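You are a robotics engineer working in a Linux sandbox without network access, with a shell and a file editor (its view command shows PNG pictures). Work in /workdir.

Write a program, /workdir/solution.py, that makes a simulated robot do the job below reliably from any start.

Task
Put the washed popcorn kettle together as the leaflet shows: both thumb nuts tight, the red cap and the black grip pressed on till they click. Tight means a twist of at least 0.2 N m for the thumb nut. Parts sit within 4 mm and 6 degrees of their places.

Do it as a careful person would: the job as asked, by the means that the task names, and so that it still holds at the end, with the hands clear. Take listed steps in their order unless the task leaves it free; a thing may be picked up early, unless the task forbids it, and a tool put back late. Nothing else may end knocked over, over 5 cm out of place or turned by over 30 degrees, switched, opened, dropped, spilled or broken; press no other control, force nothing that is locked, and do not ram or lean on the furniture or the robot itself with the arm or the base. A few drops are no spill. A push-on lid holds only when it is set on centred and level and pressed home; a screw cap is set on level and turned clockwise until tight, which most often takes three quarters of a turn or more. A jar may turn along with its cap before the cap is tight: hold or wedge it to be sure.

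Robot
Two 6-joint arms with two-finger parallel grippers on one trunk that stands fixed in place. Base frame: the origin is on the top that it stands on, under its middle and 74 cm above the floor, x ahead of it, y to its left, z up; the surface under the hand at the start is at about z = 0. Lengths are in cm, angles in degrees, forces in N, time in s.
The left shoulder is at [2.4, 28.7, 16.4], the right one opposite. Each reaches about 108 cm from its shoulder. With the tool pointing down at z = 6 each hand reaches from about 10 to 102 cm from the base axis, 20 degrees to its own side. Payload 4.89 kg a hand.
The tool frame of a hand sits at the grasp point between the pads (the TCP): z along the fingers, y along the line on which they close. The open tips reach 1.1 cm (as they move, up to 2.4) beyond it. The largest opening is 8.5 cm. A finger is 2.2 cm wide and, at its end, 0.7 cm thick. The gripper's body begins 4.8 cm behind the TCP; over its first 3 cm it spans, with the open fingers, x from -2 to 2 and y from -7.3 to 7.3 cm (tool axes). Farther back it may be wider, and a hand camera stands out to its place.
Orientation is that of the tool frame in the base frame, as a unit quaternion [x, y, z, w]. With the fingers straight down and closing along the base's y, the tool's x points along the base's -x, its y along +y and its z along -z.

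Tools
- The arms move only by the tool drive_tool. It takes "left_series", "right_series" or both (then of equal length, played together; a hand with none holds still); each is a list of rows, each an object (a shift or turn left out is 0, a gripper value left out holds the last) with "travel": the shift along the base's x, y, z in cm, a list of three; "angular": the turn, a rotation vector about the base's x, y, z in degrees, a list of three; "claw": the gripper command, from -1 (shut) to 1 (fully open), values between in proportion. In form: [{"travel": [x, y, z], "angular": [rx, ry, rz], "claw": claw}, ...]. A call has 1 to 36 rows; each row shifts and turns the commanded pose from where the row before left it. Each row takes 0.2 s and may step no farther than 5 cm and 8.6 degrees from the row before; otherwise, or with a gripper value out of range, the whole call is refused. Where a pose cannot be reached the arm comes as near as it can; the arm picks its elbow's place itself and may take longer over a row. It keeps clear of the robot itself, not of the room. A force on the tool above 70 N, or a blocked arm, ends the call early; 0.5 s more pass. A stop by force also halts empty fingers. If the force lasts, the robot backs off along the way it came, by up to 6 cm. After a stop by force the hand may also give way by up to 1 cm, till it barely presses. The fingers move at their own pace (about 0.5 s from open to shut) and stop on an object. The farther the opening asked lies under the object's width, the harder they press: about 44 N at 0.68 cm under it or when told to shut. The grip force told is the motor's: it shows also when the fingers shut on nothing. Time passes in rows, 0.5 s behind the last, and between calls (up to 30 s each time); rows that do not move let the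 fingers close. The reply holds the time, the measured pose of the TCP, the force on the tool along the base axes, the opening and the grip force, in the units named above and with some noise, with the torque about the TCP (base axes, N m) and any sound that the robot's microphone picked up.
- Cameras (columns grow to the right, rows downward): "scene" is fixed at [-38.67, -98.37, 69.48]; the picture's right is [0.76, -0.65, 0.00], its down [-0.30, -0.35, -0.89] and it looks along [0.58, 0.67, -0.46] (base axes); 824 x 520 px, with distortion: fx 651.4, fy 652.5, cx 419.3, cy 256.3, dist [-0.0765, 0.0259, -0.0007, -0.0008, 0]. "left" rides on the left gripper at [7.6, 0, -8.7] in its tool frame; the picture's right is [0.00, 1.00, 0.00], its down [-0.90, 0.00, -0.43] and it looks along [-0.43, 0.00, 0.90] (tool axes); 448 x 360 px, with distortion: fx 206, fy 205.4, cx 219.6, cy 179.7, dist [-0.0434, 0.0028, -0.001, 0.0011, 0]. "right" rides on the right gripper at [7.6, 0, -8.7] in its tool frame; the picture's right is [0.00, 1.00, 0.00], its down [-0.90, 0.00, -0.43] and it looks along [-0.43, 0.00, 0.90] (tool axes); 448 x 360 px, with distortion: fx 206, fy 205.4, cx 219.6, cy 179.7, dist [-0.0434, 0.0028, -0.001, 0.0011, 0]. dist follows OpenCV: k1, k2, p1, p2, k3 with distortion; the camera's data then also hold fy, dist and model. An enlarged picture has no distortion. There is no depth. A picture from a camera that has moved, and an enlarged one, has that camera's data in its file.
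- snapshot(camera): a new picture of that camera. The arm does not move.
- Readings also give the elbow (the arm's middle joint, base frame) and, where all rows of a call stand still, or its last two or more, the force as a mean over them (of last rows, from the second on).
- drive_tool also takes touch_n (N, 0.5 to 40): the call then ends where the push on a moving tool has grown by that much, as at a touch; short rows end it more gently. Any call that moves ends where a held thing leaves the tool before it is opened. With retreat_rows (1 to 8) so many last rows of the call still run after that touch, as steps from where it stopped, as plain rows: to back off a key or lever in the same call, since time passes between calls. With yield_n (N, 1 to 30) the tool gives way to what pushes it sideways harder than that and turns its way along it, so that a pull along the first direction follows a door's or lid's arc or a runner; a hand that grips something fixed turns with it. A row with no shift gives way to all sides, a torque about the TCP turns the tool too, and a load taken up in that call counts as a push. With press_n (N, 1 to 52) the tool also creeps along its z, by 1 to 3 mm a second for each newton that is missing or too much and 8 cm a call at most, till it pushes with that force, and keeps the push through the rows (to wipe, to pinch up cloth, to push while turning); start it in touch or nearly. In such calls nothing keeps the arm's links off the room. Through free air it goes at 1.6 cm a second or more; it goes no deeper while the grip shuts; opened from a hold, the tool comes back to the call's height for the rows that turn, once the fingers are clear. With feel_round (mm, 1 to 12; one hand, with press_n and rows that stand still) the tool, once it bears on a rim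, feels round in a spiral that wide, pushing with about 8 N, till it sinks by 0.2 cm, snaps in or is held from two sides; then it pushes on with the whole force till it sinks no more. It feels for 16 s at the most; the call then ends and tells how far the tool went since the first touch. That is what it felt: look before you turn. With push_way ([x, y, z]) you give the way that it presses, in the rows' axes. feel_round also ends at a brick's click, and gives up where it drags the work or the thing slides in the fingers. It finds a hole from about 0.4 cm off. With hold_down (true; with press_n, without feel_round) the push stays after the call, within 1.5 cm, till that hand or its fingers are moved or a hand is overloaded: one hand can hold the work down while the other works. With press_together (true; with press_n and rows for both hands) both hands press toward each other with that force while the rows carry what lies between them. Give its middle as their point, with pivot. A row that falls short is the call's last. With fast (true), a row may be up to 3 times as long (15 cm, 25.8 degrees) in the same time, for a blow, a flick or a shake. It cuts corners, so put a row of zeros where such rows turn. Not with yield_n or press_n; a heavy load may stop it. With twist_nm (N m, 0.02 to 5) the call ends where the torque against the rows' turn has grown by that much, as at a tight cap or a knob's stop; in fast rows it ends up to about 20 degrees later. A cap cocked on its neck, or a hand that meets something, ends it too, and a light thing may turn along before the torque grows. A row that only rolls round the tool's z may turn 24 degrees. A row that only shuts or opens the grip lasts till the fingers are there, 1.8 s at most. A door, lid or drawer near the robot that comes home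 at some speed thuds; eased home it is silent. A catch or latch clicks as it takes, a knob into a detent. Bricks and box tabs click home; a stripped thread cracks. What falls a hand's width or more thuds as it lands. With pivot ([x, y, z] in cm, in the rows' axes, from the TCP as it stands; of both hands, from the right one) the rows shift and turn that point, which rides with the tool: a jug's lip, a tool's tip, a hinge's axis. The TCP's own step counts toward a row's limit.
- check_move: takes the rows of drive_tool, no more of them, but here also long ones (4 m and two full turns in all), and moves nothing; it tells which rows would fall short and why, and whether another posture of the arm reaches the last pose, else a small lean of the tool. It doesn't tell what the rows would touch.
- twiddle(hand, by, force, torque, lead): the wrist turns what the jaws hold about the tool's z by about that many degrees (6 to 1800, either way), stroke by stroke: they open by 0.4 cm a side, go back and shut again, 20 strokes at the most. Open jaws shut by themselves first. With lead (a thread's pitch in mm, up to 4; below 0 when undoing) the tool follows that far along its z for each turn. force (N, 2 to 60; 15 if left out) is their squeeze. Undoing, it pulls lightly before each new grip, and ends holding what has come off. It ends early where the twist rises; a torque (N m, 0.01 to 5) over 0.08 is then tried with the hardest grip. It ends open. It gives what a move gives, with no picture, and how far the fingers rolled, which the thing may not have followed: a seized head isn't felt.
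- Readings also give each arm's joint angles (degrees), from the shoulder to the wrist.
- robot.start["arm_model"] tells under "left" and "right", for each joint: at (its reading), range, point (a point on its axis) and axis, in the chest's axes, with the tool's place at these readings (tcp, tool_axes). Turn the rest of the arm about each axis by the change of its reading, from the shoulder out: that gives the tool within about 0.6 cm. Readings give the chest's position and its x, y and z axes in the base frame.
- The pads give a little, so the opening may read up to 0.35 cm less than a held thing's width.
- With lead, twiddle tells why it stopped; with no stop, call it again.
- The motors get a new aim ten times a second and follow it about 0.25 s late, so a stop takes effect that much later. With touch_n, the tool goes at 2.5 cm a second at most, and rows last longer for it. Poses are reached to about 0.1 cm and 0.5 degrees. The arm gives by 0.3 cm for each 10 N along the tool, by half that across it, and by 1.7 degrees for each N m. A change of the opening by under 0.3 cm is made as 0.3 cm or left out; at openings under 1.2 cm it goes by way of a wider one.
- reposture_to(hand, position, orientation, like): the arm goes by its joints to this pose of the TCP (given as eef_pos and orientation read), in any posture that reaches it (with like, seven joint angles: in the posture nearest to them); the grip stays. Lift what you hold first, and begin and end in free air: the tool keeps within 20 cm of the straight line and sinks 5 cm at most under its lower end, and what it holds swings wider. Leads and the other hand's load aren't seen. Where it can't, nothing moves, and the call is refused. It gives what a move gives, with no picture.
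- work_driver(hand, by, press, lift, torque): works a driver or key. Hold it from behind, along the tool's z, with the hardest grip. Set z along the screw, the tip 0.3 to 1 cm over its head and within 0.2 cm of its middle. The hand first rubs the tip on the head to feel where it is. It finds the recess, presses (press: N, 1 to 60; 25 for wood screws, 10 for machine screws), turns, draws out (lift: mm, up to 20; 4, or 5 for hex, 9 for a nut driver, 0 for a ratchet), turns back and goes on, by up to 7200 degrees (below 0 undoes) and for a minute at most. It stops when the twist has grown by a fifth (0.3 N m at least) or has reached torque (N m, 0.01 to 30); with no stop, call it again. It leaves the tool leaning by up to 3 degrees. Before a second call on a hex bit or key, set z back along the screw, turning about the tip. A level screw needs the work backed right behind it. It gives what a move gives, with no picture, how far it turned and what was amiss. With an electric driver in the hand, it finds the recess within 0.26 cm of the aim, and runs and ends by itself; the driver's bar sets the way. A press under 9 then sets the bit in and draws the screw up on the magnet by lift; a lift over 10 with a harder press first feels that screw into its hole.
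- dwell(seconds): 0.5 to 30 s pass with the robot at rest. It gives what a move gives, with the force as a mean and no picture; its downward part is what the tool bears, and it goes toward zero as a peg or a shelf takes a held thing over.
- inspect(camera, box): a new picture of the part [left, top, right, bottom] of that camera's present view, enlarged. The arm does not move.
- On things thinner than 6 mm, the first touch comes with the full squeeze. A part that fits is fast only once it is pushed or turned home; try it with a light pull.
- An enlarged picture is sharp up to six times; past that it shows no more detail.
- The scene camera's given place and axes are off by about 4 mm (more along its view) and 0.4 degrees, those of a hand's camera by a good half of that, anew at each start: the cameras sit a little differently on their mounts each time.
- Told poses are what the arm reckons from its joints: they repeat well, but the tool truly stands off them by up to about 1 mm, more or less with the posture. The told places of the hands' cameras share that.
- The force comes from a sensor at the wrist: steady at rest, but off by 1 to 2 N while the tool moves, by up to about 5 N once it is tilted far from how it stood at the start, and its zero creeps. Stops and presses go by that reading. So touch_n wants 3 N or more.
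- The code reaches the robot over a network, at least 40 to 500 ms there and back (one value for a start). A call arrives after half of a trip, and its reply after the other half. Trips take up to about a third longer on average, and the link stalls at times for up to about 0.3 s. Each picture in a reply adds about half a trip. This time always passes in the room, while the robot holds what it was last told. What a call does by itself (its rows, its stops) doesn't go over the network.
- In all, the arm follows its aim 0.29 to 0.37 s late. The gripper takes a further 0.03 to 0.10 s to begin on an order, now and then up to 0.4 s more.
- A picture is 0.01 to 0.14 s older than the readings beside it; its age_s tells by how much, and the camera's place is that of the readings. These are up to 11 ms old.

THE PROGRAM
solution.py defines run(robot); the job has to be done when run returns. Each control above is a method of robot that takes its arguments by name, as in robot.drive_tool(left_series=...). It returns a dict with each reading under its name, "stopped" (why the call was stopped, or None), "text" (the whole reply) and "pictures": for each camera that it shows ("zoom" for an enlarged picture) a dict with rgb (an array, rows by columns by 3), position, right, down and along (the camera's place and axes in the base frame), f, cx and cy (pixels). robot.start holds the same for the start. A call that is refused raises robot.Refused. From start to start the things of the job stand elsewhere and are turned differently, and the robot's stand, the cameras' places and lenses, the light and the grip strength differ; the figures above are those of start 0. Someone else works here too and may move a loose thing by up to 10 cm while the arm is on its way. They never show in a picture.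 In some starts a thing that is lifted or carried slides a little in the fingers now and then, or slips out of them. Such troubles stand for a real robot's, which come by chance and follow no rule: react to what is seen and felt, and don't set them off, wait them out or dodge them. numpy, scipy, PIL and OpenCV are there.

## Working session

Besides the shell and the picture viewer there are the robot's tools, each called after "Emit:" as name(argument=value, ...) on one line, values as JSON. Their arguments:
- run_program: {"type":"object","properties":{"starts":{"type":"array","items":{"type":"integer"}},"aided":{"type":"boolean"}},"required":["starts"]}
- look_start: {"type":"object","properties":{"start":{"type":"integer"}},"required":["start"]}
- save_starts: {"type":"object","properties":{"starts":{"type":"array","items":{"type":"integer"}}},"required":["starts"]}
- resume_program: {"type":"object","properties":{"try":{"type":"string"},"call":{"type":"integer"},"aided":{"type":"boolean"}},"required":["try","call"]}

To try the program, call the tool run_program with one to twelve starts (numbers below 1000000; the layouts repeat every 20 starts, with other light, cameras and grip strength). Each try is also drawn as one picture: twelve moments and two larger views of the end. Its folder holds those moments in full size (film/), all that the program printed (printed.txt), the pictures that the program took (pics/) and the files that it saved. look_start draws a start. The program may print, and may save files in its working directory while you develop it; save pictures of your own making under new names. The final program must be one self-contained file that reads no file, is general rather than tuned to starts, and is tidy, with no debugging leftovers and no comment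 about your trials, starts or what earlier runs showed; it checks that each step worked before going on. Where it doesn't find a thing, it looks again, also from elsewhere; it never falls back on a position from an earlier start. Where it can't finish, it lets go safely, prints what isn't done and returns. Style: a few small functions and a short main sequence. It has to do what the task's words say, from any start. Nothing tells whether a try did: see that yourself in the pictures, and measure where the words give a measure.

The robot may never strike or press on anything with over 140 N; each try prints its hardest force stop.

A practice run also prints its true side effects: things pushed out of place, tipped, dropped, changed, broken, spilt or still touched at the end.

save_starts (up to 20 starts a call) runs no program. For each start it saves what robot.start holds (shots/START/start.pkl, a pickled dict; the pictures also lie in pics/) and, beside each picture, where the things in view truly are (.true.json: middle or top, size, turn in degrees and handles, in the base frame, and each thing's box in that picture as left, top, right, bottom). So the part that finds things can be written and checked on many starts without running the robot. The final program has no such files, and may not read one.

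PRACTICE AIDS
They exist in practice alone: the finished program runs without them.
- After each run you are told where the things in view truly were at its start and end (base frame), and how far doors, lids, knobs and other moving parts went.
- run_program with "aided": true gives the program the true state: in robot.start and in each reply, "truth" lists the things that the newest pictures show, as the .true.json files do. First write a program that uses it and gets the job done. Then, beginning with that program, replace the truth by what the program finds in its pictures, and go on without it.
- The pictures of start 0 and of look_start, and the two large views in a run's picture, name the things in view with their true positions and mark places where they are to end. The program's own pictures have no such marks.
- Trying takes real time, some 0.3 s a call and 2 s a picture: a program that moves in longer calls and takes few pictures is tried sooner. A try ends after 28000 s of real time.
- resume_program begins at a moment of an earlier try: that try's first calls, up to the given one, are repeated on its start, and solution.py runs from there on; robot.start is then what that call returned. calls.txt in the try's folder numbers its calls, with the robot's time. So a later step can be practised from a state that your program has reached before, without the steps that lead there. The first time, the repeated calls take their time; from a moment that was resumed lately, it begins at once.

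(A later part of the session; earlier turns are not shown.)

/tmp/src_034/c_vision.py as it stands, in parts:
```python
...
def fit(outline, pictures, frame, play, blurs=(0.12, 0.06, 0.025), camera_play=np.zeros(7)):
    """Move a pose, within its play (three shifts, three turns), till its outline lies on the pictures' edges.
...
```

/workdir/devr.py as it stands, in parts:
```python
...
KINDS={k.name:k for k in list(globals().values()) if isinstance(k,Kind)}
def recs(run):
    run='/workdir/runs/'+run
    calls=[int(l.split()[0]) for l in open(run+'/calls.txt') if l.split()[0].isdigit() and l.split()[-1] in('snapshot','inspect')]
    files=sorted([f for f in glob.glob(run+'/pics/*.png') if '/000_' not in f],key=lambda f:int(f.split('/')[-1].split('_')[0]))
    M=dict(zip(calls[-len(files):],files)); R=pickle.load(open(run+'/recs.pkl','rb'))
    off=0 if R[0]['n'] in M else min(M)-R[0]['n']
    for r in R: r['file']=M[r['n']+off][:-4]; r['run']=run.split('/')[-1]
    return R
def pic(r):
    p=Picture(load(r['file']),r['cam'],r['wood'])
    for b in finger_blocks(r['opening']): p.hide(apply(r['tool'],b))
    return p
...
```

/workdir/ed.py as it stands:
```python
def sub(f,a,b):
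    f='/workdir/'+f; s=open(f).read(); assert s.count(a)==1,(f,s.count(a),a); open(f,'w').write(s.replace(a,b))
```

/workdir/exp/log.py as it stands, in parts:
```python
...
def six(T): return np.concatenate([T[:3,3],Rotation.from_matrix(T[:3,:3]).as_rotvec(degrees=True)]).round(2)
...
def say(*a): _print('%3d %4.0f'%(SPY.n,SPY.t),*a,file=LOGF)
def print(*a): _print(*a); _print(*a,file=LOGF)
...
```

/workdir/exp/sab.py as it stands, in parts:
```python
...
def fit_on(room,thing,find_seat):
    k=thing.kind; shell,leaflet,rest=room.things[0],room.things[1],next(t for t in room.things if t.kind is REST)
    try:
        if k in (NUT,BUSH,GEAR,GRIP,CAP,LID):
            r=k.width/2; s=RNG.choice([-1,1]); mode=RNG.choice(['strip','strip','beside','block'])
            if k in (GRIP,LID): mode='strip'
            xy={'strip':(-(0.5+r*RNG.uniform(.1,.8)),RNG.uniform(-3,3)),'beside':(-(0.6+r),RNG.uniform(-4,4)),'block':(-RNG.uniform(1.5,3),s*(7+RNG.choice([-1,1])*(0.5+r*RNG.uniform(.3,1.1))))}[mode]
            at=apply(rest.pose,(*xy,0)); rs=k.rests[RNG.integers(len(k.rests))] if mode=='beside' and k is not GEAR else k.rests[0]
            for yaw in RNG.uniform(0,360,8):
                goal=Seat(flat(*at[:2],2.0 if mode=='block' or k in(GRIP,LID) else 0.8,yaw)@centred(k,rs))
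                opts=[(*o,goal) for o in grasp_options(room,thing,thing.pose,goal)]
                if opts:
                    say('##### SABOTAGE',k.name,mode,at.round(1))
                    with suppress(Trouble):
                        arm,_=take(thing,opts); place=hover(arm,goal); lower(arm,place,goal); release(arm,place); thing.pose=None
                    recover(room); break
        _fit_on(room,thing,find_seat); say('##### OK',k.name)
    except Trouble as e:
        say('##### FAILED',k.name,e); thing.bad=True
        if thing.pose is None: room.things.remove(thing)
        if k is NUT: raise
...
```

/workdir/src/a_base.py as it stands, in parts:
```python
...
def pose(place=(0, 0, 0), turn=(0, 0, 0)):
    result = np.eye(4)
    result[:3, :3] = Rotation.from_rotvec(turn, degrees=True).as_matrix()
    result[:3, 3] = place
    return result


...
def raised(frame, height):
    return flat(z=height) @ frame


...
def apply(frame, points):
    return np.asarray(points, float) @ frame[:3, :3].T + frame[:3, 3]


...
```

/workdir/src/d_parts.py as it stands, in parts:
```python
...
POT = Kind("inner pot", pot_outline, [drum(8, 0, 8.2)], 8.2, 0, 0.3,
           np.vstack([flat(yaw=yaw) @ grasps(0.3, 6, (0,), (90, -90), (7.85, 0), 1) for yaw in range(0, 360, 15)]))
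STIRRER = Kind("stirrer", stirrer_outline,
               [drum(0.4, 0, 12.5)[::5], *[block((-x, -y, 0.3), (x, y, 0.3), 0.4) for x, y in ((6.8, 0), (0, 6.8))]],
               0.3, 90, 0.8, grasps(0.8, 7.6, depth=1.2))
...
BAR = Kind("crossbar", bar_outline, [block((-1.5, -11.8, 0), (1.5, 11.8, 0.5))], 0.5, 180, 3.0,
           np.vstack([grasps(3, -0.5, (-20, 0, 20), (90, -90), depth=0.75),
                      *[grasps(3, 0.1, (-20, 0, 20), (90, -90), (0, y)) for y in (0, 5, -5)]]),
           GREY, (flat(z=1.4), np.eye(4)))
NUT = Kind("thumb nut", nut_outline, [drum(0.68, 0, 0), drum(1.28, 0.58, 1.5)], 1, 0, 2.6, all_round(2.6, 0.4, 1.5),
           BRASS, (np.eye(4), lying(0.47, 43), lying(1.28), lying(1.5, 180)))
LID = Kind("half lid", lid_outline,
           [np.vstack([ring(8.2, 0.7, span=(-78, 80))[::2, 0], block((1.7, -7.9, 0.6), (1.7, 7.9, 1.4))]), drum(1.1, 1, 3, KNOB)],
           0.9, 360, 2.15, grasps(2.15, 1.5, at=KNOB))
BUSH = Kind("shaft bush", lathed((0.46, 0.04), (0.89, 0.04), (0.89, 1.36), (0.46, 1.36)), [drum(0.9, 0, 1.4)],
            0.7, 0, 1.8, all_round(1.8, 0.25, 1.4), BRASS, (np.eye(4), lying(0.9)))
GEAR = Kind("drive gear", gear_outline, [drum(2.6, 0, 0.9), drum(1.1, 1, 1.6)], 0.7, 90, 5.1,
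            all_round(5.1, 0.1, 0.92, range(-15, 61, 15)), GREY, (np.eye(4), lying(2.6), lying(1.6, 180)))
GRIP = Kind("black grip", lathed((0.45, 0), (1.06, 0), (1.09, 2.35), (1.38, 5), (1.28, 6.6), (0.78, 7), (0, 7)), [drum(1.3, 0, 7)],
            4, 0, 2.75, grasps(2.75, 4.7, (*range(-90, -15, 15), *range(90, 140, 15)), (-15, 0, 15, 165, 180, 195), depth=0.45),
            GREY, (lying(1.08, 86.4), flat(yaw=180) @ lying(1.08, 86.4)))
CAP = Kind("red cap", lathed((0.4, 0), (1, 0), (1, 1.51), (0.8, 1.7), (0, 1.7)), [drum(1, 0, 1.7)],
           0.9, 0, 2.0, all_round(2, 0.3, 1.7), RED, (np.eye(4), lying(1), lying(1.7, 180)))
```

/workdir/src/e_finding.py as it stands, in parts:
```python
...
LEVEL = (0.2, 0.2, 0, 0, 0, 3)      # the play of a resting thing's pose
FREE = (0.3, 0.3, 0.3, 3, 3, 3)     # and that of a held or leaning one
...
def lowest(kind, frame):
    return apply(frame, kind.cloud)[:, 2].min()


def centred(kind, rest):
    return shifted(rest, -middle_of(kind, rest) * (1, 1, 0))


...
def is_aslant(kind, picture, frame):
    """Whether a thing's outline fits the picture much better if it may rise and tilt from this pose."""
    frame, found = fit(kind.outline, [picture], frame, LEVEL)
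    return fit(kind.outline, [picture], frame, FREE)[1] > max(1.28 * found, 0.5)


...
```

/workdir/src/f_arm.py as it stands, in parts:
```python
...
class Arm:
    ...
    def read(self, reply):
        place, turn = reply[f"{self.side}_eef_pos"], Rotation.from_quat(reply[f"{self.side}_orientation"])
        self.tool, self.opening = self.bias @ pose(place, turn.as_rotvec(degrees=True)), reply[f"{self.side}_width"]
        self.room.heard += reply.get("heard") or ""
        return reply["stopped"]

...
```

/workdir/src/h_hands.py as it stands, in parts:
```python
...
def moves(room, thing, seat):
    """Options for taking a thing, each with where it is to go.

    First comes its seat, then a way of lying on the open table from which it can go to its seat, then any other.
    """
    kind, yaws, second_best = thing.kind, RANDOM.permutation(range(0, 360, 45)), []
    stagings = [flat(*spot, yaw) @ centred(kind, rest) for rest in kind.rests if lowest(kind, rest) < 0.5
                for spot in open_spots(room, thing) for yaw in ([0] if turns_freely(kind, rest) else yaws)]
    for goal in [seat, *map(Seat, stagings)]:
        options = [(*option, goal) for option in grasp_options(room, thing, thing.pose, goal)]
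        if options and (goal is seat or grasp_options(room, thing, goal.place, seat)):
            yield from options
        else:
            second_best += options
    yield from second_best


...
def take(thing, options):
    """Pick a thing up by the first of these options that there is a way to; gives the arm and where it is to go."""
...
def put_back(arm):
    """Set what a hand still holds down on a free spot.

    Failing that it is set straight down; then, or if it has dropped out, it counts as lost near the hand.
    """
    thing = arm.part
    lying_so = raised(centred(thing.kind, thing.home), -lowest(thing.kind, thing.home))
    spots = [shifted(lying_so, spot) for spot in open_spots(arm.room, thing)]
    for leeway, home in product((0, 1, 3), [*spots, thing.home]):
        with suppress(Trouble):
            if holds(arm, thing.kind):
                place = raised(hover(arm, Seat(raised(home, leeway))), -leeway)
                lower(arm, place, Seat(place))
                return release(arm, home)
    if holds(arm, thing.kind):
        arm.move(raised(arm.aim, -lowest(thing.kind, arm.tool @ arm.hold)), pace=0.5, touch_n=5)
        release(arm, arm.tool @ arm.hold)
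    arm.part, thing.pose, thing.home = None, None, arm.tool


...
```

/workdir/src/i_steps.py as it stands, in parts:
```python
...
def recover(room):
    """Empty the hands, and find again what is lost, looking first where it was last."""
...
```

Emit:
run_program(starts=[149,150,153,154])

```text
start 149: the program ran to its end; ended at 2308 s after 1660 calls; force stops 0; side effects: none; picture: runs/039_start149/film.png
truly, at the start (base frame, cm): inner pot middle [57.2, 29.1, 4.1], turned 157.0 degrees; stirrer middle [26.1, -21.1, 6.3], turned -111.0 degrees; crossbar middle [42.7, -27.2, 1.7], turned -89.0 degrees; spacer middle [40.4, -47.4, 0.8], turned -99.0 degrees; half lid middle [15.5, 22.9, 1.5], turned 156.0 degrees; spacer middle [36.4, -39.9, 0.8], turned -59.0 degrees; half lid middle [31.0, 25.8, 1.5], turned -89.0 degrees; shaft bush middle [47.3, -37.9, 0.7], turned -118.0 degrees; drive gear middle [39.9, 42.6, 0.8], turned -13.0 degrees; thumb nut middle [22.4, -38.8, 0.8], turned 158.0 degrees; thumb nut middle [11.9, -21.1, 0.8], turned -155.0 degrees; shaft cap middle [29.9, -45.5, 0.9], turned -42.0 degrees; handle grip middle [41.2, 53.5, 1.3], turned -123.0 degrees; kettle leaflet middle [63.9, -24.0, 13.3], turned -90.0 degrees; wooden rest middle [42.7, -27.2, 0.7], turned -89.0 degrees; kettle shell middle [32.2, 3.0, 6.2], turned -90.0 degrees
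truly, at the end (base frame, cm): inner pot middle [34.9, 2.9, 6.3], turned 142.0 degrees; stirrer middle [34.9, 2.9, 8.8], turned -91.0 degrees; crossbar middle [34.9, 3.0, 10.9], turned -90.0 degrees; half lid middle [25.4, -27.4, 1.5], turned -101.0 degrees; half lid middle [30.0, 3.0, 11.2], turned -90.0 degrees; drive gear middle [34.9, 2.9, 13.3], turned -91.0 degrees; thumb nut middle [35.0, 13.4, 12.4], turned 90.0 degrees; thumb nut middle [35.0, -7.4, 12.4], turned 134.0 degrees; shaft cap middle [34.9, 2.9, 15.1], turned 22.0 degrees; handle grip middle [22.0, 3.0, 10.4], turned -98.0 degrees
half lid: the fingers did not get it
half lid: it is not where it was seen
half lid: it is not where it was seen
half lid: it is aslant in the fingers
half lid: it is aslant in the fingers
half lid: it is aslant in the fingers
half lid: it does not go onto its seat
half lid: it does not go onto its seat
half lid: it is aslant in the fingers
half lid: it does not go onto its seat
half lid: it is aslant in the fingers
half lid: it is aslant in the fingers
half lid: it is aslant in the fingers
half lid: it is aslant in the fingers
half lid: it is aslant in the fingers
half lid: it is aslant in the fingers
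half lid: it is aslant in the fingers
half lid: it is aslant in the fingers
half lid: it is aslant in the fingers
The kettle is put together.

start 150: the program ran to its end; ended at 2224 s after 1314 calls; force stops 0; side effects: none; picture: runs/039_start150/film.png
truly, at the start (base frame, cm): inner pot middle [55.3, 20.6, 4.1], turned 62.0 degrees; stirrer middle [29.6, -30.8, 6.3], turned -75.0 degrees; crossbar middle [46.5, -32.4, 1.7], turned -74.0 degrees; spacer middle [16.8, -24.4, 0.8], turned 92.0 degrees; half lid middle [10.3, 11.9, 1.5], turned 168.0 degrees; spacer middle [9.8, -31.4, 0.8], turned 27.0 degrees; half lid middle [29.6, 15.2, 1.5], turned -62.0 degrees; shaft bush middle [42.6, -60.9, 0.7], turned 167.0 degrees; drive gear middle [24.6, 35.0, 0.8], turned 49.0 degrees; thumb nut middle [26.6, -56.9, 0.8], turned -151.0 degrees; thumb nut middle [42.8, -51.6, 0.8], turned 98.0 degrees; handle grip middle [38.2, 28.4, 1.3], turned -150.0 degrees
truly, at the end (base frame, cm): inner pot middle [35.1, -7.1, 6.3], turned 29.0 degrees; stirrer middle [35.1, -7.0, 8.8], turned -180.0 degrees; crossbar middle [35.0, -7.0, 10.9], turned 90.0 degrees; spacer middle [35.0, 3.3, 9.8], turned -28.0 degrees; half lid middle [39.6, -7.1, 11.5], turned 89.0 degrees; spacer middle [35.0, -17.4, 9.8], turned -78.0 degrees; half lid middle [33.2, -48.7, 1.5], turned 116.0 degrees; shaft bush middle [35.1, -7.0, 11.8], turned -39.0 degrees; drive gear middle [35.1, -7.0, 13.3], turned 90.0 degrees; thumb nut middle [35.0, -17.4, 12.4], turned -64.0 degrees; thumb nut middle [35.0, 3.4, 12.4], turned 78.0 degrees; shaft cap middle [35.1, -7.0, 15.1], turned 11.0 degrees; handle grip middle [22.0, -7.0, 10.4], turned -127.0 degrees
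inner pot: the left arm was stopped on its way
stirrer: it is not where it was seen
stirrer: it is not where it was seen
half lid: the fingers did not get it
half lid: the fingers did not get it
half lid: the fingers did not get it
half lid: it is aslant in the fingers
half lid: it is aslant in the fingers
half lid: it is aslant in the fingers
half lid: the fingers did not get it
half lid: it is not where it was seen
half lid: the fingers did not get it
half lid: it is aslant in the fingers
half lid: it is aslant in the fingers
half lid: it is aslant in the fingers
half lid: it is aslant in the fingers
half lid: it is aslant in the fingers
half lid: it is aslant in the fingers
half lid: it is aslant in the fingers
half lid: it is aslant in the fingers
half lid: it is aslant in the fingers
half lid: it is aslant in the fingers
half lid: it is aslant in the fingers
The kettle is put together.

start 153: the program ran to its end; ended at 2752 s after 1856 calls; force stops 0; side effects: none; picture: runs/039_start153/film.png
truly, at the start (base frame, cm): inner pot middle [62.8, 13.2, 4.1], turned 111.0 degrees; stirrer middle [29.2, -31.1, 6.3], turned -75.0 degrees; crossbar middle [45.5, -34.0, 1.7], turned -90.0 degrees; spacer middle [37.9, -57.7, 0.8], turned -49.0 degrees; half lid middle [10.0, 17.2, 1.5], turned 79.0 degrees; spacer middle [27.5, -43.7, 0.8], turned -39.0 degrees; half lid middle [34.8, 16.9, 1.5], turned -57.0 degrees; shaft bush middle [14.0, -48.5, 0.7], turned 65.0 degrees; drive gear middle [41.7, 32.0, 0.8], turned 136.0 degrees; thumb nut middle [12.3, -16.1, 0.8], turned -18.0 degrees; thumb nut middle [45.2, -54.5, 0.8], turned 155.0 degrees; shaft cap middle [21.4, -49.5, 0.9], turned -13.0 degrees; handle grip middle [20.3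, 23.3, 1.3], turned -6.0 degrees; kettle shell middle [32.2, -7.0, 6.2], turned -90.0 degrees; pod stand leaflet middle [88.6, 22.0, 13.3], turned 90.0 degrees
truly, at the end (base frame, cm): inner pot middle [35.1, -7.0, 6.3], turned 82.0 degrees; stirrer middle [35.1, -7.0, 8.8], turned -91.0 degrees; crossbar middle [35.0, -7.0, 10.9], turned 90.0 degrees; half lid middle [27.6, -32.4, 1.5], turned -82.0 degrees; spacer middle [35.0, -17.4, 9.8], turned -128.0 degrees; half lid middle [39.9, -7.0, 11.2], turned 90.0 degrees; drive gear middle [35.1, -7.0, 13.3], turned 90.0 degrees; thumb nut middle [35.0, -17.4, 12.4], turned 165.0 degrees; thumb nut middle [35.0, 3.4, 12.4], turned -129.0 degrees; shaft cap middle [35.1, -7.0, 15.1], turned 143.0 degrees; handle grip middle [22.0, -7.0, 10.4], turned -64.0 degrees
half lid: it is not where it was seen
half lid: it is not where it was seen
half lid: the fingers did not get it
half lid: it is aslant in the fingers
half lid: it does not go onto its seat
half lid: it does not go onto its seat
half lid: it is aslant in the fingers
half lid: the fingers did not get it
half lid: it is not where it was seen
half lid: it is not where it was seen
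half lid: it is not where it was seen
half lid: it is not where it was seen
half lid: it is aslant in the fingers
half lid: it is aslant in the fingers
half lid: it is aslant in the fingers
half lid: it is aslant in the fingers
half lid: it is aslant in the fingers
half lid: it is aslant in the fingers
half lid: it is aslant in the fingers
half lid: it is aslant in the fingers
half lid: it is aslant in the fingers
half lid: it is aslant in the fingers
half lid: it is aslant in the fingers
drive gear: it is aslant in the fingers
black grip: it is aslant in the fingers
The kettle is put together.

start 154: the program ran to its end; ended at 2745 s after 1852 calls; force stops 0; side effects: none; picture: runs/039_start154/film.png
truly, at the start (base frame, cm): inner pot middle [49.9, 8.7, 4.1], turned -83.0 degrees; stirrer middle [26.2, -31.2, 6.3], turned 87.0 degrees; crossbar middle [43.4, -32.9, 1.7], turned -89.0 degrees; half lid middle [10.3, 26.6, 1.5], turned -102.0 degrees; spacer middle [26.5, -53.3, 0.8], turned 118.0 degrees; half lid middle [23.5, 20.4, 1.5], turned -80.0 degrees; shaft bush middle [25.5, -44.9, 0.7], turned 0.0 degrees; drive gear middle [31.6, 36.1, 0.8], turned 98.0 degrees; thumb nut middle [32.6, -47.4, 0.8], turned 146.0 degrees; thumb nut middle [9.0, -14.5, 0.8], turned -143.0 degrees; shaft cap middle [31.2, -42.8, 0.9], turned 79.0 degrees; handle grip middle [48.2, 29.1, 1.3], turned 7.0 degrees; pod stand leaflet middle [83.6, 22.0, 13.3], turned 90.0 degrees; kettle shell middle [27.2, -7.0, 6.2], turned -90.0 degrees
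truly, at the end (base frame, cm): inner pot middle [30.1, -7.0, 6.3], turned -112.0 degrees; stirrer middle [30.1, -7.0, 8.8], turned 3.0 degrees; crossbar middle [30.1, -7.0, 10.9], turned 90.0 degrees; spacer middle [30.1, -17.4, 9.8], turned -159.0 degrees; half lid middle [52.0, 0.3, 1.5], turned 92.0 degrees; half lid middle [35.0, -6.8, 11.2], turned 91.0 degrees; drive gear middle [30.1, -7.0, 13.3], turned 4.0 degrees; thumb nut middle [30.0, 3.4, 12.4], turned 42.0 degrees; thumb nut middle [30.0, -17.4, 12.4], turned -110.0 degrees; shaft cap middle [30.1, -7.0, 15.0], turned -105.0 degrees; handle grip middle [17.0, -7.0, 10.4], turned -7.0 degrees
half lid: it is aslant in the fingers
half lid: the fingers did not get it
half lid: the fingers did not get it
half lid: the fingers did not get it
half lid: it is aslant in the fingers
half lid: it is aslant in the fingers
half lid: it is aslant in the fingers
half lid: it is aslant in the fingers
half lid: it is aslant in the fingers
half lid: it is aslant in the fingers
half lid: it is aslant in the fingers
half lid: it is aslant in the fingers
half lid: it is aslant in the fingers
half lid: it is aslant in the fingers
half lid: it is aslant in the fingers
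shaft bush: it does not go onto its seat
shaft bush: it is not where it was seen
drive gear: it is not where it was seen
drive gear: it is not where it was seen
drive gear: it is not where it was seen
black grip: there is no way to its seat
red cap: no hand gets to it
red cap: no hand gets to it
red cap: no hand gets to it
red cap: no hand gets to it
red cap: no hand gets to it
red cap: no hand gets to it
red cap: no hand gets to it
The kettle is put together.
```

```bash
cd /workdir; for d in runs/039_*; do echo "== $d"; grep -E "FAILED" $d/log.txt; done; awk '/FAILED half lid/{exit} {print}' runs/039_start154/log.txt | grep -vE "thumb nut|travel|! take" | tail -45 | cut -c1-125
```

```text
== runs/039_start149
1192 1640 ##### FAILED half lid the half lid could not be fitted
== runs/039_start150
1062 1775 ##### FAILED half lid the half lid could not be fitted
== runs/039_start153
1570 2276 ##### FAILED half lid the half lid could not be fitted
== runs/039_start154
886 1330 ##### FAILED half lid the half lid could not be fitted
772 1158    free 0.92 w 2.16 [-0.07 -0.31  0.57  0.28 -0.51 -1.79]
772 1158   ASLANT half lid
half lid: it is aslant in the fingers
772 1158   >> put_back
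775 1165   lower True part-seat [0.04 0.02 0.06]
788 1183    see r half lid 0.58 at [47.77 -0.47 -0.6 ] yaw 6.1 tilt 0 n 256 d [ 0.29 -0.3 ] -0.1 
795 1193    shut 0.31 w 2.11 [-0.04 -0.03  0.    0.    0.    0.12]
795 1193    free 0.78 w 2.11 [-0.21 -0.04  0.59  0.88 -0.99 -0.59]
797 1195    shut 0.31 w 2.11 [-0.04 -0.03  0.    0.    0.    0.12]
797 1195    free 0.78 w 2.11 [-0.21 -0.04  0.59  0.88 -0.99 -0.59]
797 1195   ASLANT half lid
half lid: it is aslant in the fingers
797 1195   >> put_back
800 1202   lower True part-seat [ 0.02 -0.05  0.02]
802 1205   >> pinch_up
808 1214   >> put_back
811 1221   lower True part-seat [ 0.07 -0.03  0.02]
824 1239    see r half lid 0.56 at [47.58 -0.17 -0.6 ] yaw 6.0 tilt 0 n 255 d [ 0.11 -0.  ] -0.0 
829 1246    shut 0.37 w 2.11 [-0.03 -0.22  0.    0.    0.    0.64]
829 1246    free 0.76 w 2.11 [-0.24  0.15  0.56  1.33 -0.79 -0.37]
831 1248    shut 0.37 w 2.11 [-0.03 -0.22  0.    0.    0.    0.64]
831 1248    free 0.76 w 2.11 [-0.24  0.15  0.56  1.33 -0.79 -0.37]
831 1248   ASLANT half lid
half lid: it is aslant in the fingers
831 1248   >> put_back
834 1255   lower True part-seat [ 0.02 -0.01  0.2 ]
847 1272    see r half lid 0.59 at [47.58  0.04 -0.6 ] yaw 4.9 tilt 0 n 255 d [0.11 0.2 ] -1.2 
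855 1283    shut 0.37 w 2.11 [-0.02 -0.24  0.    0.    0.    0.54]
855 1283    free 0.77 w 2.11 [-0.22  0.16  0.57  1.15 -0.8  -0.44]
857 1285    shut 0.37 w 2.11 [-0.02 -0.24  0.    0.    0.    0.54]
857 1285    free 0.77 w 2.11 [-0.22  0.16  0.57  1.15 -0.8  -0.44]
857 1285   ASLANT half lid
half lid: it is aslant in the fingers
857 1285   >> put_back
860 1292   lower True part-seat [0.05 0.06 0.08]
873 1309    see r half lid 0.57 at [47.44  0.14 -0.6 ] yaw 4.3 tilt 0 n 254 d [0.05 0.27] -0.5 
879 1318    shut 0.38 w 2.11 [-0.03 -0.19  0.    0.    0.    0.64]
879 1318    free 0.77 w 2.11 [-0.23  0.16  0.56  1.17 -0.86 -0.5 ]
881 1320    shut 0.38 w 2.11 [-0.03 -0.19  0.    0.    0.    0.64]
881 1320    free 0.77 w 2.11 [-0.23  0.16  0.56  1.17 -0.86 -0.5 ]
881 1320   ASLANT half lid
half lid: it is aslant in the fingers
881 1320   >> put_back
884 1326   lower True part-seat [-0.05  0.03 -0.01]
886 1330   ! fit_on Trouble the half lid could not be fitted
```

```bash
cd /workdir && cat > /tmp/e.py <<'E'
from ed import sub
H='src/h_hands.py'
sub(H,'''    thing = arm.part
    lying_so = raised(centred(thing.kind, thing.home), -lowest(thing.kind, thing.home))
''','''    thing, height = arm.part, lowest(arm.part.kind, arm.part.home)
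    lying_so = raised(centred(thing.kind, thing.home), -height if height > 1 else 0)
''')
sub(H,"if lowest(kind, rest) < 0.5","if lowest(kind, rest) < 1")
E
PYTHONPATH=. python3 /tmp/e.py; awk '/OK half lid/{exit} {print}' runs/039_start150/log.txt | grep -vE "travel|! take" | tail -19 | cut -c1-125; grep STOPPED runs/039_*/log.txt | cut -c1-170; sed -n '/SABOTAGE red cap/,$p' runs/039_start154/log.txt | grep -vE "travel|shaft|! take" | awk '!/see/ || $7>0.55' | cut -c1-110 | head -40
```

```text
638 1032    see r half lid 0.63 at [ 35.81 -50.    -0.6 ] yaw -164.8 tilt 0 n 251 d [-0.48 -0.27] 5.8 
644 1042    shut 0.50 w 2.17 [ 0.1  -0.08  0.    0.    0.    2.45]
644 1042    free 0.64 w 2.17 [-0.18 -0.05  0.19  1.46 -1.17 -1.05]
646 1044    shut 0.50 w 2.17 [ 0.1  -0.08  0.    0.    0.    2.45]
646 1044    free 0.64 w 2.17 [-0.18 -0.05  0.19  1.46 -1.17 -1.05]
646 1044   took right lean 14/14 hold [3.94 3.25 3.24] w 2.17
649 1051    free 0.64 w 2.17 [-0.06  0.28  0.05  0.54 -0.72 -4.29]
649 1051   SLID [-0.05  0.27  0.06  0.61 -0.62 -4.29] w 2.17
652 1053    free 0.68 w 2.17 [-0.07 -0.    0.14 -1.06  0.38 -1.94]
652 1053   SLID [-0.07 -0.01  0.14 -1.01  0.45 -1.95] w 2.17
655 1056    free 0.84 w 2.17 [-0.07  0.03  0.05 -0.31  0.16 -1.02]
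655 1056   firm  w 2.17
661 1066     sink 0.06 [39.47 -7.07 13.93] F [1.3, 0.5, 0.1] calls 1
661 1066   thread 0.9 hop [0. 0. 0.]
662 1067     sink 0.88 [39.48 -7.09 13.9 ] F [1.5, -0.1, -0.1] calls 1
662 1067   lower True part-seat [-0.05  0.01  0.27]
665 1071    see r half lid 0.67 at [34.78 -6.93  9.7 ] yaw -1.4 tilt 0 n 245 d [-0.18  0.03] -1.5 
665 1071    shut 0.66 w 3.15 [-0.  0.  0.  0.  0.  0.]
665 1071    free 0.78 w 3.15 [-0.11 -0.07  0.31 -2.81  1.74 -0.86]
runs/039_start149/log.txt:1380 1908   STOPPED drive_tool stopped in row 2 (left hand): the held thing left the tool; the commanded pose is now the measured one
runs/039_start149/log.txt:1493 2071   STOPPED drive_tool stopped in row 18 (left hand): the held thing left the tool; the commanded pose is now the measured one
runs/039_start149/log.txt:1539 2136   STOPPED drive_tool stopped in row 2 (left hand): the held thing left the tool; the commanded pose is now the measured one
runs/039_start149/log.txt:1614 2247   STOPPED drive_tool stopped in row 7 (right hand): the held thing left the tool; the commanded pose is now the measured one
runs/039_start150/log.txt:118  166   STOPPED drive_tool stopped in row 5 (left hand): the held thing left the tool; the commanded pose is now the measured one
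1653 2456 ##### SABOTAGE red cap block [ 40.5 -26.8   0. ]
1656 2463    see r red cap 0.99 at [ 31.21 -42.73   0.  ] yaw -0.5 tilt 0 n 96 d [-0.05  0.05] -0.0 
1656 2463    see r red cap 0.99 at [ 31.21 -42.73   0.  ] yaw -0.5 tilt 0 n 96 d [-0.05  0.05] -0.0 
1656 2463    see r red cap 0.62 at [ 31.19 -42.75   1.7 ] yaw 179.5 tilt 180 n 96 d [-0.08  0.03] 0.0 
1661 2471    shut 0.96 w 1.97 [-0.01  0.02  0.    0.    0.   -0.  ]
1661 2471    free 0.96 w 1.97 [ 0.   -0.    0.02  0.21 -0.36  0.  ]
1663 2472    shut 0.96 w 1.97 [-0.01  0.02  0.    0.    0.   -0.  ]
1663 2472    free 0.96 w 1.97 [ 0.   -0.    0.02  0.21 -0.36  0.  ]
1663 2472   took right lean 14/14 hold [-0.34 -0.02  2.92] w 1.97
1663 2472   >> STAGING [ 40.44 -26.83] tilt 0 -> 0
1666 2481   lower True part-seat [ 0.04 -0.02 -0.07]
1668 2484   >> find
1682 2498    see r red cap 0.57 at [ 41.43 -27.63   1.7 ] yaw 179.5 tilt 180 n 110 d [-0.07  0.36] -0.0 
1717 2545    see r red cap 0.56 at [ 41.44 -28.4    1.  ] yaw -89.7 tilt 90 n 34 d [-0.66 -1.15] -89.2 
1722 2550    see r red cap 0.96 at [ 41.47 -26.87   1.  ] yaw 92.8 tilt 90 n 104 d [-0.88  0.63] 93.3 
1722 2550 ===== red cap [ 41.5 -26.9] real 2257
red cap: no hand gets to it
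red cap: no hand gets to it
red cap: no hand gets to it
1728 2559   >> pinch_up
1736 2579   >> put_back
1736 2579   >> find
1790 2644    see r red cap 0.75 at [ 41.75 -26.85   1.  ] yaw 94.5 tilt 90 n 105 d [-0.85  0.9 ] 95.0 
red cap: no hand gets to it
red cap: no hand gets to it
red cap: no hand gets to it
red cap: no hand gets to it
1797 2652   >> pinch_up
1805 2674   >> put_back
1805 2674   >> find
1814 2684    see r red cap 0.72 at [ 42.16 -26.9    1.  ] yaw 95.0 tilt 90 n 126 d [-0.94  1.1 ] 95.5 
1824 2704    see l red cap 0.94 at [ 42.14 -26.82   1.  ] yaw 93.7 tilt 90 n 96 d [-0.02  0.07] -1.3 
1824 2704    see l red cap 0.94 at [ 42.14 -26.82   1.  ] yaw 93.7 tilt 90 n 96 d [-0.02  0.07] -1.3 
1831 2714    shut 1.00 w 1.99 [ 0.   -0.12 -0.11 -0.96 -0.   -0.  ]
1831 2714    free 1.00 w 1.99 [-0.05 -0.01 -0.   -0.33  1.5  -0.  ]
1833 2716    shut 1.00 w 1.99 [ 0.   -0.12 -0.11 -0.96 -0.   -0.  ]
1833 2716    free 1.00 w 1.99 [-0.05 -0.01 -0.   -0.33  1.5  -0.  ]
1833 2716   took left lean 0/90 hold [-1.34 -0.    1.89] w 1.99
1836 2722    free 1.00 w 1.99 [-0.04 -0.05 -0.03 -0.09  0.09 -0.  ]
1836 2722   firm  w 1.99
```

```bash
cd /workdir && cat > /tmp/cf.py <<'E'
exec(open('/workdir/devr.py').read())
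import collections
rows=collections.defaultdict(list)
Z={'inner pot':2.2,'stirrer':2.5,'spacer':9.0,'crossbar':10.6,'thumb nut':11.68,'half lid':9.7,'shaft bush':11.1,'drive gear':12.5,'black grip':6.9,'red cap':14.25}
rise=lambda k,a,b: round((apply(b,k.cloud)-apply(a,k.cloud))[:,2].max(),2)
for d in sorted(glob.glob('runs/03[348]_*')):
    try: R=recs(d[5:])
    except Exception: continue
    for a,b in zip(R,R[1:]):
        k=KINDS[b['kind']]; tag=d[6:8]+d[13:]
        if a['tag']=='shut' and b['tag']=='free' and a['n']==b['n']: rows[k.name].append((rise(k,a['frame'],b['frame']),round(a['found'],2),round(b['found'],2),'S'+tag))
        if a['tag']=='free' and b['tag']=='refine' and b['kind']==a['kind'] and abs(b['frame'][2,3]-Z[b['kind']])<.1:
            f,fo=fit(k.outline,[pic(b)],b['frame'],FREE)
            rows[k.name].append((rise(k,b['frame'],f),round(b['found'],2),round(fo,2),'C'+tag))
for k,v in rows.items(): print(k,len(v),' | '.join(' '.join(map(str,x)) for x in sorted(v)[::-1][:18 if 'lid' in k else 5]))
E
python3 /tmp/cf.py
```

```text
inner pot 61 0.07 0.86 0.87 S34t148 | 0.06 0.91 0.9 S34t151 | 0.06 0.72 0.74 S33t128 | 0.05 0.99 0.99 C34t147 | 0.05 0.98 0.98 C38t154
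stirrer 60 0.51 0.76 0.8 S38t143 | 0.46 0.76 0.79 S34t143 | 0.18 0.62 0.63 C33t131 | 0.14 0.76 0.77 S33t141 | 0.11 0.84 0.84 S33t135
spacer 120 0.16 0.82 0.82 C33t140 | 0.14 0.75 0.86 C33t129 | 0.12 0.89 0.88 C33t134 | 0.12 0.69 0.61 C33t135 | 0.1 0.82 0.81 C38t154
crossbar 63 0.1 1.0 1.0 S34t143 | 0.1 0.91 0.9 S34t144 | 0.09 1.0 1.0 S38t143 | 0.09 1.0 1.0 S34t152 | 0.09 1.0 1.0 S33t129
thumb nut 135 0.32 0.67 0.94 S38t154 | 0.26 0.46 0.76 S38t152 | 0.24 0.52 0.62 S33t141 | 0.19 0.26 0.28 C33t141 | 0.11 0.75 0.88 C33t128
half lid 127 1.42 0.64 0.91 S38t143 | 0.94 0.47 0.61 S38t149 | 0.73 0.48 0.92 S38t143 | 0.72 0.55 0.89 S38t154 | 0.67 0.62 0.9 C38t149 | 0.62 0.55 0.9 S38t153 | 0.58 0.61 0.89 S38t153 | 0.56 0.52 0.88 S38t152 | 0.55 0.53 0.87 S38t150 | 0.5 0.49 0.73 S38t149 | 0.49 0.48 0.69 S38t152 | 0.31 0.82 0.86 C33t127 | 0.26 0.78 0.89 C34t152 | 0.25 0.78 0.81 C34t145 | 0.2 0.89 0.89 C33t132 | 0.13 0.94 0.94 S34t154 | 0.12 0.86 0.86 C33t142 | 0.1 1.0 1.0 S33t134
shaft bush 68 0.4 0.76 1.0 S38t149 | 0.21 0.65 0.71 S38t152 | 0.18 0.81 0.78 C33t134 | 0.18 0.71 0.64 C33t139 | 0.17 0.74 0.78 C33t142
drive gear 68 0.72 0.41 0.93 S38t149 | 0.56 0.41 0.98 S38t143 | 0.55 0.46 0.97 S38t153 | 0.06 0.92 0.96 S38t153 | 0.06 0.83 0.88 S33t132
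black grip 73 0.55 0.67 0.94 S38t149 | 0.46 0.66 0.85 S38t154 | 0.23 0.52 0.82 S38t153 | 0.17 0.75 0.89 C34t151 | 0.14 0.75 0.78 S38t153
red cap 74 0.12 0.95 0.95 C34t152 | 0.07 0.93 0.95 C34t153 | 0.06 0.97 0.97 S33t141 | 0.06 0.96 0.97 C33t132 | 0.06 0.91 0.91 C33t141
```

```bash
cd /workdir && cat > /tmp/e.py <<'E'
from ed import sub
sub('src/e_finding.py','''    """Whether a thing's outline fits the picture much better if it may rise and tilt from this pose."""
    frame, found = fit(kind.outline, [picture], frame, LEVEL)
    return fit(kind.outline, [picture], frame, FREE)[1] > max(1.28 * found, 0.5)
''','''    """Whether a thing's outline fits the picture clearly better if it may rise and tilt from this pose."""
    frame, found = fit(kind.outline, [picture], frame, LEVEL)
    tilted, share = fit(kind.outline, [picture], frame, FREE)
    rise = (apply(tilted, kind.cloud) - apply(frame, kind.cloud))[:, 2].max()
    return share > max(found * (1.12 if rise > 0.38 else 1.45), 0.5)
''')
sub('exp/sab.py','if k in (NUT,BUSH,GEAR,GRIP,CAP,LID):','if k is BUSH: raise SystemError\n        if k in (LID,):')
E
PYTHONPATH=. python3 /tmp/e.py && cat >> exp/sab.py <<'E'
_fit_on2=fit_on
def fit_on(room,thing,find_seat):
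    if thing.kind in (POT,STIRRER,BAR):
        with suppress(Trouble): take(thing,moves(room,thing,find_seat()))
        recover(room); say('##### PUT BACK',thing.kind.name,six(thing.pose))
    _fit_on2(room,thing,find_seat)
E
python3 build.py exp/log.py exp/sab.py && python3 mock.py 5
```

```text
The kettle is put together.
5 cpu 19 robot 553 pot:r0/0 stir:r30/30 spac:r0/0 spac:r15/14 cros:r0/0 nut:r15/14 nut:r14/15 lid:l30/29 lid:l0/0 bush:r15/14 gear:l0/0 grip:l33/119 grip:l26/60 cap:l15/14
```

Emit:
run_program(starts=[149,150,153,154])

```text
start 149: the program ran to its end; ended at 1039 s after 748 calls; force stops 0; side effects: none; picture: runs/040_start149/film.png
truly, at the start (base frame, cm): inner pot middle [57.2, 29.1, 4.1], turned 157.0 degrees; stirrer middle [26.1, -21.1, 6.3], turned -111.0 degrees; crossbar middle [42.7, -27.2, 1.7], turned -89.0 degrees; spacer middle [40.4, -47.4, 0.8], turned -99.0 degrees; half lid middle [15.5, 22.9, 1.5], turned 156.0 degrees; spacer middle [36.4, -39.9, 0.8], turned -59.0 degrees; half lid middle [31.0, 25.8, 1.5], turned -89.0 degrees; shaft bush middle [47.3, -37.9, 0.7], turned -118.0 degrees; drive gear middle [39.9, 42.6, 0.8], turned -13.0 degrees; thumb nut middle [22.4, -38.8, 0.8], turned 158.0 degrees; thumb nut middle [11.9, -21.1, 0.8], turned -155.0 degrees; shaft cap middle [29.9, -45.5, 0.9], turned -42.0 degrees; handle grip middle [41.2, 53.5, 1.3], turned -123.0 degrees; kettle leaflet middle [63.9, -24.0, 13.3], turned -90.0 degrees; wooden rest middle [42.7, -27.2, 0.7], turned -89.0 degrees; kettle shell middle [32.2, 3.0, 6.2], turned -90.0 degrees
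truly, at the end (base frame, cm): inner pot middle [35.1, 2.9, 6.3], turned 143.0 degrees; stirrer middle [35.1, 2.9, 8.8], turned -90.0 degrees; crossbar middle [35.0, 3.0, 10.9], turned -89.0 degrees; half lid middle [40.0, 3.0, 11.2], turned 91.0 degrees; half lid middle [30.1, 2.9, 11.2], turned -89.0 degrees; shaft bush middle [47.3, -37.9, 0.7], turned -118.0 degrees; drive gear middle [39.9, 42.6, 0.8], turned -13.0 degrees; thumb nut middle [34.9, 13.4, 12.4], turned 83.0 degrees; thumb nut middle [35.2, -7.4, 12.4], turned -105.0 degrees; shaft cap middle [29.9, -45.5, 0.9], turned -42.0 degrees; handle grip middle [41.2, 53.5, 1.3], turned -123.0 degrees; kettle shell middle [32.3, 2.9, 6.2], turned -89.0 degrees; wooden rest middle [42.8, -27.4, 0.7], turned -89.0 degrees; kettle leaflet middle [63.9, -24.0, 13.3], turned -90.0 degrees
inner pot: it is not where it was seen
stirrer: the right arm was stopped on its way
thumb nut: the right arm was stopped on its way
half lid: the fingers did not get it
half lid: the fingers did not get it
half lid: the fingers did not get it
half lid: it is aslant in the fingers
Traceback (most recent call last):
  File "solution.py", line 1521, in run
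    try: _run(SPY)
         ~~~~^^^^^
  File "solution.py", line 1444, in run
    fit_on(room, thing, find_seat)
    ~~~~~~^^^^^^^^^^^^^^^^^^^^^^^^
  File "solution.py", line 1554, in fit_on
    _fit_on2(room,thing,find_seat)
    ~~~~~~~~^^^^^^^^^^^^^^^^^^^^^^
  File "solution.py", line 1529, in fit_on
    if k is BUSH: raise SystemError
                  ^^^^^^^^^^^^^^^^^
SystemError

start 150: the program ran to its end; ended at 1028 s after 637 calls; force stops 0; side effects: none; picture: runs/040_start150/film.png
truly, at the start (base frame, cm): inner pot middle [55.3, 20.6, 4.1], turned 62.0 degrees; stirrer middle [29.6, -30.8, 6.3], turned -75.0 degrees; crossbar middle [46.5, -32.4, 1.7], turned -74.0 degrees; spacer middle [16.8, -24.4, 0.8], turned 92.0 degrees; half lid middle [10.3, 11.9, 1.5], turned 168.0 degrees; spacer middle [9.8, -31.4, 0.8], turned 27.0 degrees; half lid middle [29.6, 15.2, 1.5], turned -62.0 degrees; shaft bush middle [42.6, -60.9, 0.7], turned 167.0 degrees; drive gear middle [24.6, 35.0, 0.8], turned 49.0 degrees; thumb nut middle [26.6, -56.9, 0.8], turned -151.0 degrees; thumb nut middle [42.8, -51.6, 0.8], turned 98.0 degrees; handle grip middle [38.2, 28.4, 1.3], turned -150.0 degrees
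truly, at the end (base frame, cm): inner pot middle [35.0, -7.0, 6.3], turned 18.0 degrees; stirrer middle [35.0, -7.0, 8.8], turned 178.0 degrees; crossbar middle [35.0, -7.0, 10.9], turned 90.0 degrees; half lid middle [39.8, -7.0, 11.2], turned 90.0 degrees; half lid middle [30.0, -7.1, 11.2], turned -89.0 degrees; shaft bush middle [42.6, -60.9, 0.7], turned 167.0 degrees; drive gear middle [24.6, 35.0, 0.8], turned 49.0 degrees; thumb nut middle [35.0, -17.4, 12.4], turned 135.0 degrees; thumb nut middle [35.0, 3.4, 12.4], turned -139.0 degrees; shaft cap middle [17.4, -42.8, 0.9], turned 82.0 degrees; handle grip middle [38.2, 28.4, 1.3], turned -150.0 degrees; kettle shell middle [32.2, -7.0, 6.2], turned -90.0 degrees; wooden rest middle [46.5, -32.5, 0.7], turned -74.0 degrees; kettle leaflet middle [64.2, -33.3, 13.3], turned -91.0 degrees
thumb nut: the fingers did not get it
thumb nut: it is not where it was seen
half lid: it is aslant in the fingers
half lid: it is aslant in the fingers
Traceback (most recent call last):
  File "solution.py", line 1521, in run
    try: _run(SPY)
         ~~~~^^^^^
  File "solution.py", line 1444, in run
    fit_on(room, thing, find_seat)
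    ~~~~~~^^^^^^^^^^^^^^^^^^^^^^^^
  File "solution.py", line 1554, in fit_on
    _fit_on2(room,thing,find_seat)
    ~~~~~~~~^^^^^^^^^^^^^^^^^^^^^^
  File "solution.py", line 1529, in fit_on
    if k is BUSH: raise SystemError
                  ^^^^^^^^^^^^^^^^^
SystemError

start 153: the program ran to its end; ended at 992 s after 674 calls; force stops 0; side effects: none; picture: runs/040_start153/film.png
truly, at the start (base frame, cm): inner pot middle [62.8, 13.2, 4.1], turned 111.0 degrees; stirrer middle [29.2, -31.1, 6.3], turned -75.0 degrees; crossbar middle [45.5, -34.0, 1.7], turned -90.0 degrees; spacer middle [37.9, -57.7, 0.8], turned -49.0 degrees; half lid middle [10.0, 17.2, 1.5], turned 79.0 degrees; spacer middle [27.5, -43.7, 0.8], turned -39.0 degrees; half lid middle [34.8, 16.9, 1.5], turned -57.0 degrees; shaft bush middle [14.0, -48.5, 0.7], turned 65.0 degrees; drive gear middle [41.7, 32.0, 0.8], turned 136.0 degrees; thumb nut middle [12.3, -16.1, 0.8], turned -18.0 degrees; thumb nut middle [45.2, -54.5, 0.8], turned 155.0 degrees; shaft cap middle [21.4, -49.5, 0.9], turned -13.0 degrees; handle grip middle [20.3, 23.3, 1.3], turned -6.0 degrees; kettle shell middle [32.2, -7.0, 6.2], turned -90.0 degrees; pod stand leaflet middle [88.6, 22.0, 13.3], turned 90.0 degrees
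truly, at the end (base frame, cm): inner pot middle [35.0, -7.1, 6.3], turned 81.0 degrees; stirrer middle [35.0, -7.0, 8.8], turned -91.0 degrees; crossbar middle [35.0, -7.0, 10.9], turned 90.0 degrees; spacer middle [35.0, -17.4, 9.8], turned 70.0 degrees; half lid middle [30.1, -7.0, 11.2], turned -90.0 degrees; half lid middle [40.0, -7.0, 11.2], turned 89.0 degrees; shaft bush middle [14.0, -48.5, 0.7], turned 65.0 degrees; drive gear middle [41.7, 32.0, 0.8], turned 136.0 degrees; thumb nut middle [34.9, -17.4, 12.4], turned -64.0 degrees; thumb nut middle [35.0, 3.4, 12.4], turned -114.0 degrees; shaft cap middle [21.4, -49.5, 0.9], turned -13.0 degrees; handle grip middle [20.3, 23.3, 1.3], turned -6.0 degrees; kettle shell middle [32.2, -7.0, 6.2], turned -90.0 degrees; wooden rest middle [45.5, -33.9, 0.7], turned -90.0 degrees; kettle leaflet middle [62.1, -29.3, 13.3], turned -95.0 degrees
half lid: it is aslant in the fingers
half lid: the fingers did not get it
half lid: it is not where it was seen
half lid: the fingers did not get it
half lid: it is aslant in the fingers
Traceback (most recent call last):
  File "solution.py", line 1521, in run
    try: _run(SPY)
         ~~~~^^^^^
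  File "solution.py", line 1444, in run
    fit_on(room, thing, find_seat)
    ~~~~~~^^^^^^^^^^^^^^^^^^^^^^^^
  File "solution.py", line 1554, in fit_on
    _fit_on2(room,thing,find_seat)
    ~~~~~~~~^^^^^^^^^^^^^^^^^^^^^^
  File "solution.py", line 1529, in fit_on
    if k is BUSH: raise SystemError
                  ^^^^^^^^^^^^^^^^^
SystemError

start 154: the program ran to its end; ended at 876 s after 603 calls; force stops 0; side effects: none; picture: runs/040_start154/film.png
truly, at the start (base frame, cm): inner pot middle [49.9, 8.7, 4.1], turned -83.0 degrees; stirrer middle [26.2, -31.2, 6.3], turned 87.0 degrees; crossbar middle [43.4, -32.9, 1.7], turned -89.0 degrees; half lid middle [10.3, 26.6, 1.5], turned -102.0 degrees; spacer middle [26.5, -53.3, 0.8], turned 118.0 degrees; half lid middle [23.5, 20.4, 1.5], turned -80.0 degrees; shaft bush middle [25.5, -44.9, 0.7], turned 0.0 degrees; drive gear middle [31.6, 36.1, 0.8], turned 98.0 degrees; thumb nut middle [32.6, -47.4, 0.8], turned 146.0 degrees; thumb nut middle [9.0, -14.5, 0.8], turned -143.0 degrees; shaft cap middle [31.2, -42.8, 0.9], turned 79.0 degrees; handle grip middle [48.2, 29.1, 1.3], turned 7.0 degrees; pod stand leaflet middle [83.6, 22.0, 13.3], turned 90.0 degrees; kettle shell middle [27.2, -7.0, 6.2], turned -90.0 degrees
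truly, at the end (base frame, cm): inner pot middle [30.0, -7.1, 6.3], turned -112.0 degrees; stirrer middle [30.0, -7.1, 8.8], turned 0.0 degrees; crossbar middle [30.0, -7.0, 10.9], turned 90.0 degrees; spacer middle [30.1, -17.4, 9.8], turned -158.0 degrees; half lid middle [25.1, -7.0, 11.2], turned -90.0 degrees; half lid middle [34.9, -7.0, 11.2], turned 90.0 degrees; shaft bush middle [25.5, -44.9, 0.7], turned 0.0 degrees; drive gear middle [31.6, 36.1, 0.8], turned 98.0 degrees; thumb nut middle [30.0, 3.4, 12.4], turned 86.0 degrees; thumb nut middle [30.0, -17.4, 12.4], turned 172.0 degrees; shaft cap middle [31.2, -42.8, 0.9], turned 79.0 degrees; handle grip middle [48.2, 29.1, 1.3], turned 7.0 degrees; kettle shell middle [27.2, -7.0, 6.2], turned -90.0 degrees; wooden rest middle [43.4, -32.8, 0.7], turned -89.0 degrees
stirrer: it is not where it was seen
stirrer: it is aslant in the fingers
half lid: it is aslant in the fingers
Traceback (most recent call last):
  File "solution.py", line 1521, in run
    try: _run(SPY)
         ~~~~^^^^^
  File "solution.py", line 1444, in run
    fit_on(room, thing, find_seat)
    ~~~~~~^^^^^^^^^^^^^^^^^^^^^^^^
  File "solution.py", line 1554, in fit_on
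    _fit_on2(room,thing,find_seat)
    ~~~~~~~~^^^^^^^^^^^^^^^^^^^^^^
  File "solution.py", line 1529, in fit_on
    if k is BUSH: raise SystemError
                  ^^^^^^^^^^^^^^^^^
SystemError
```

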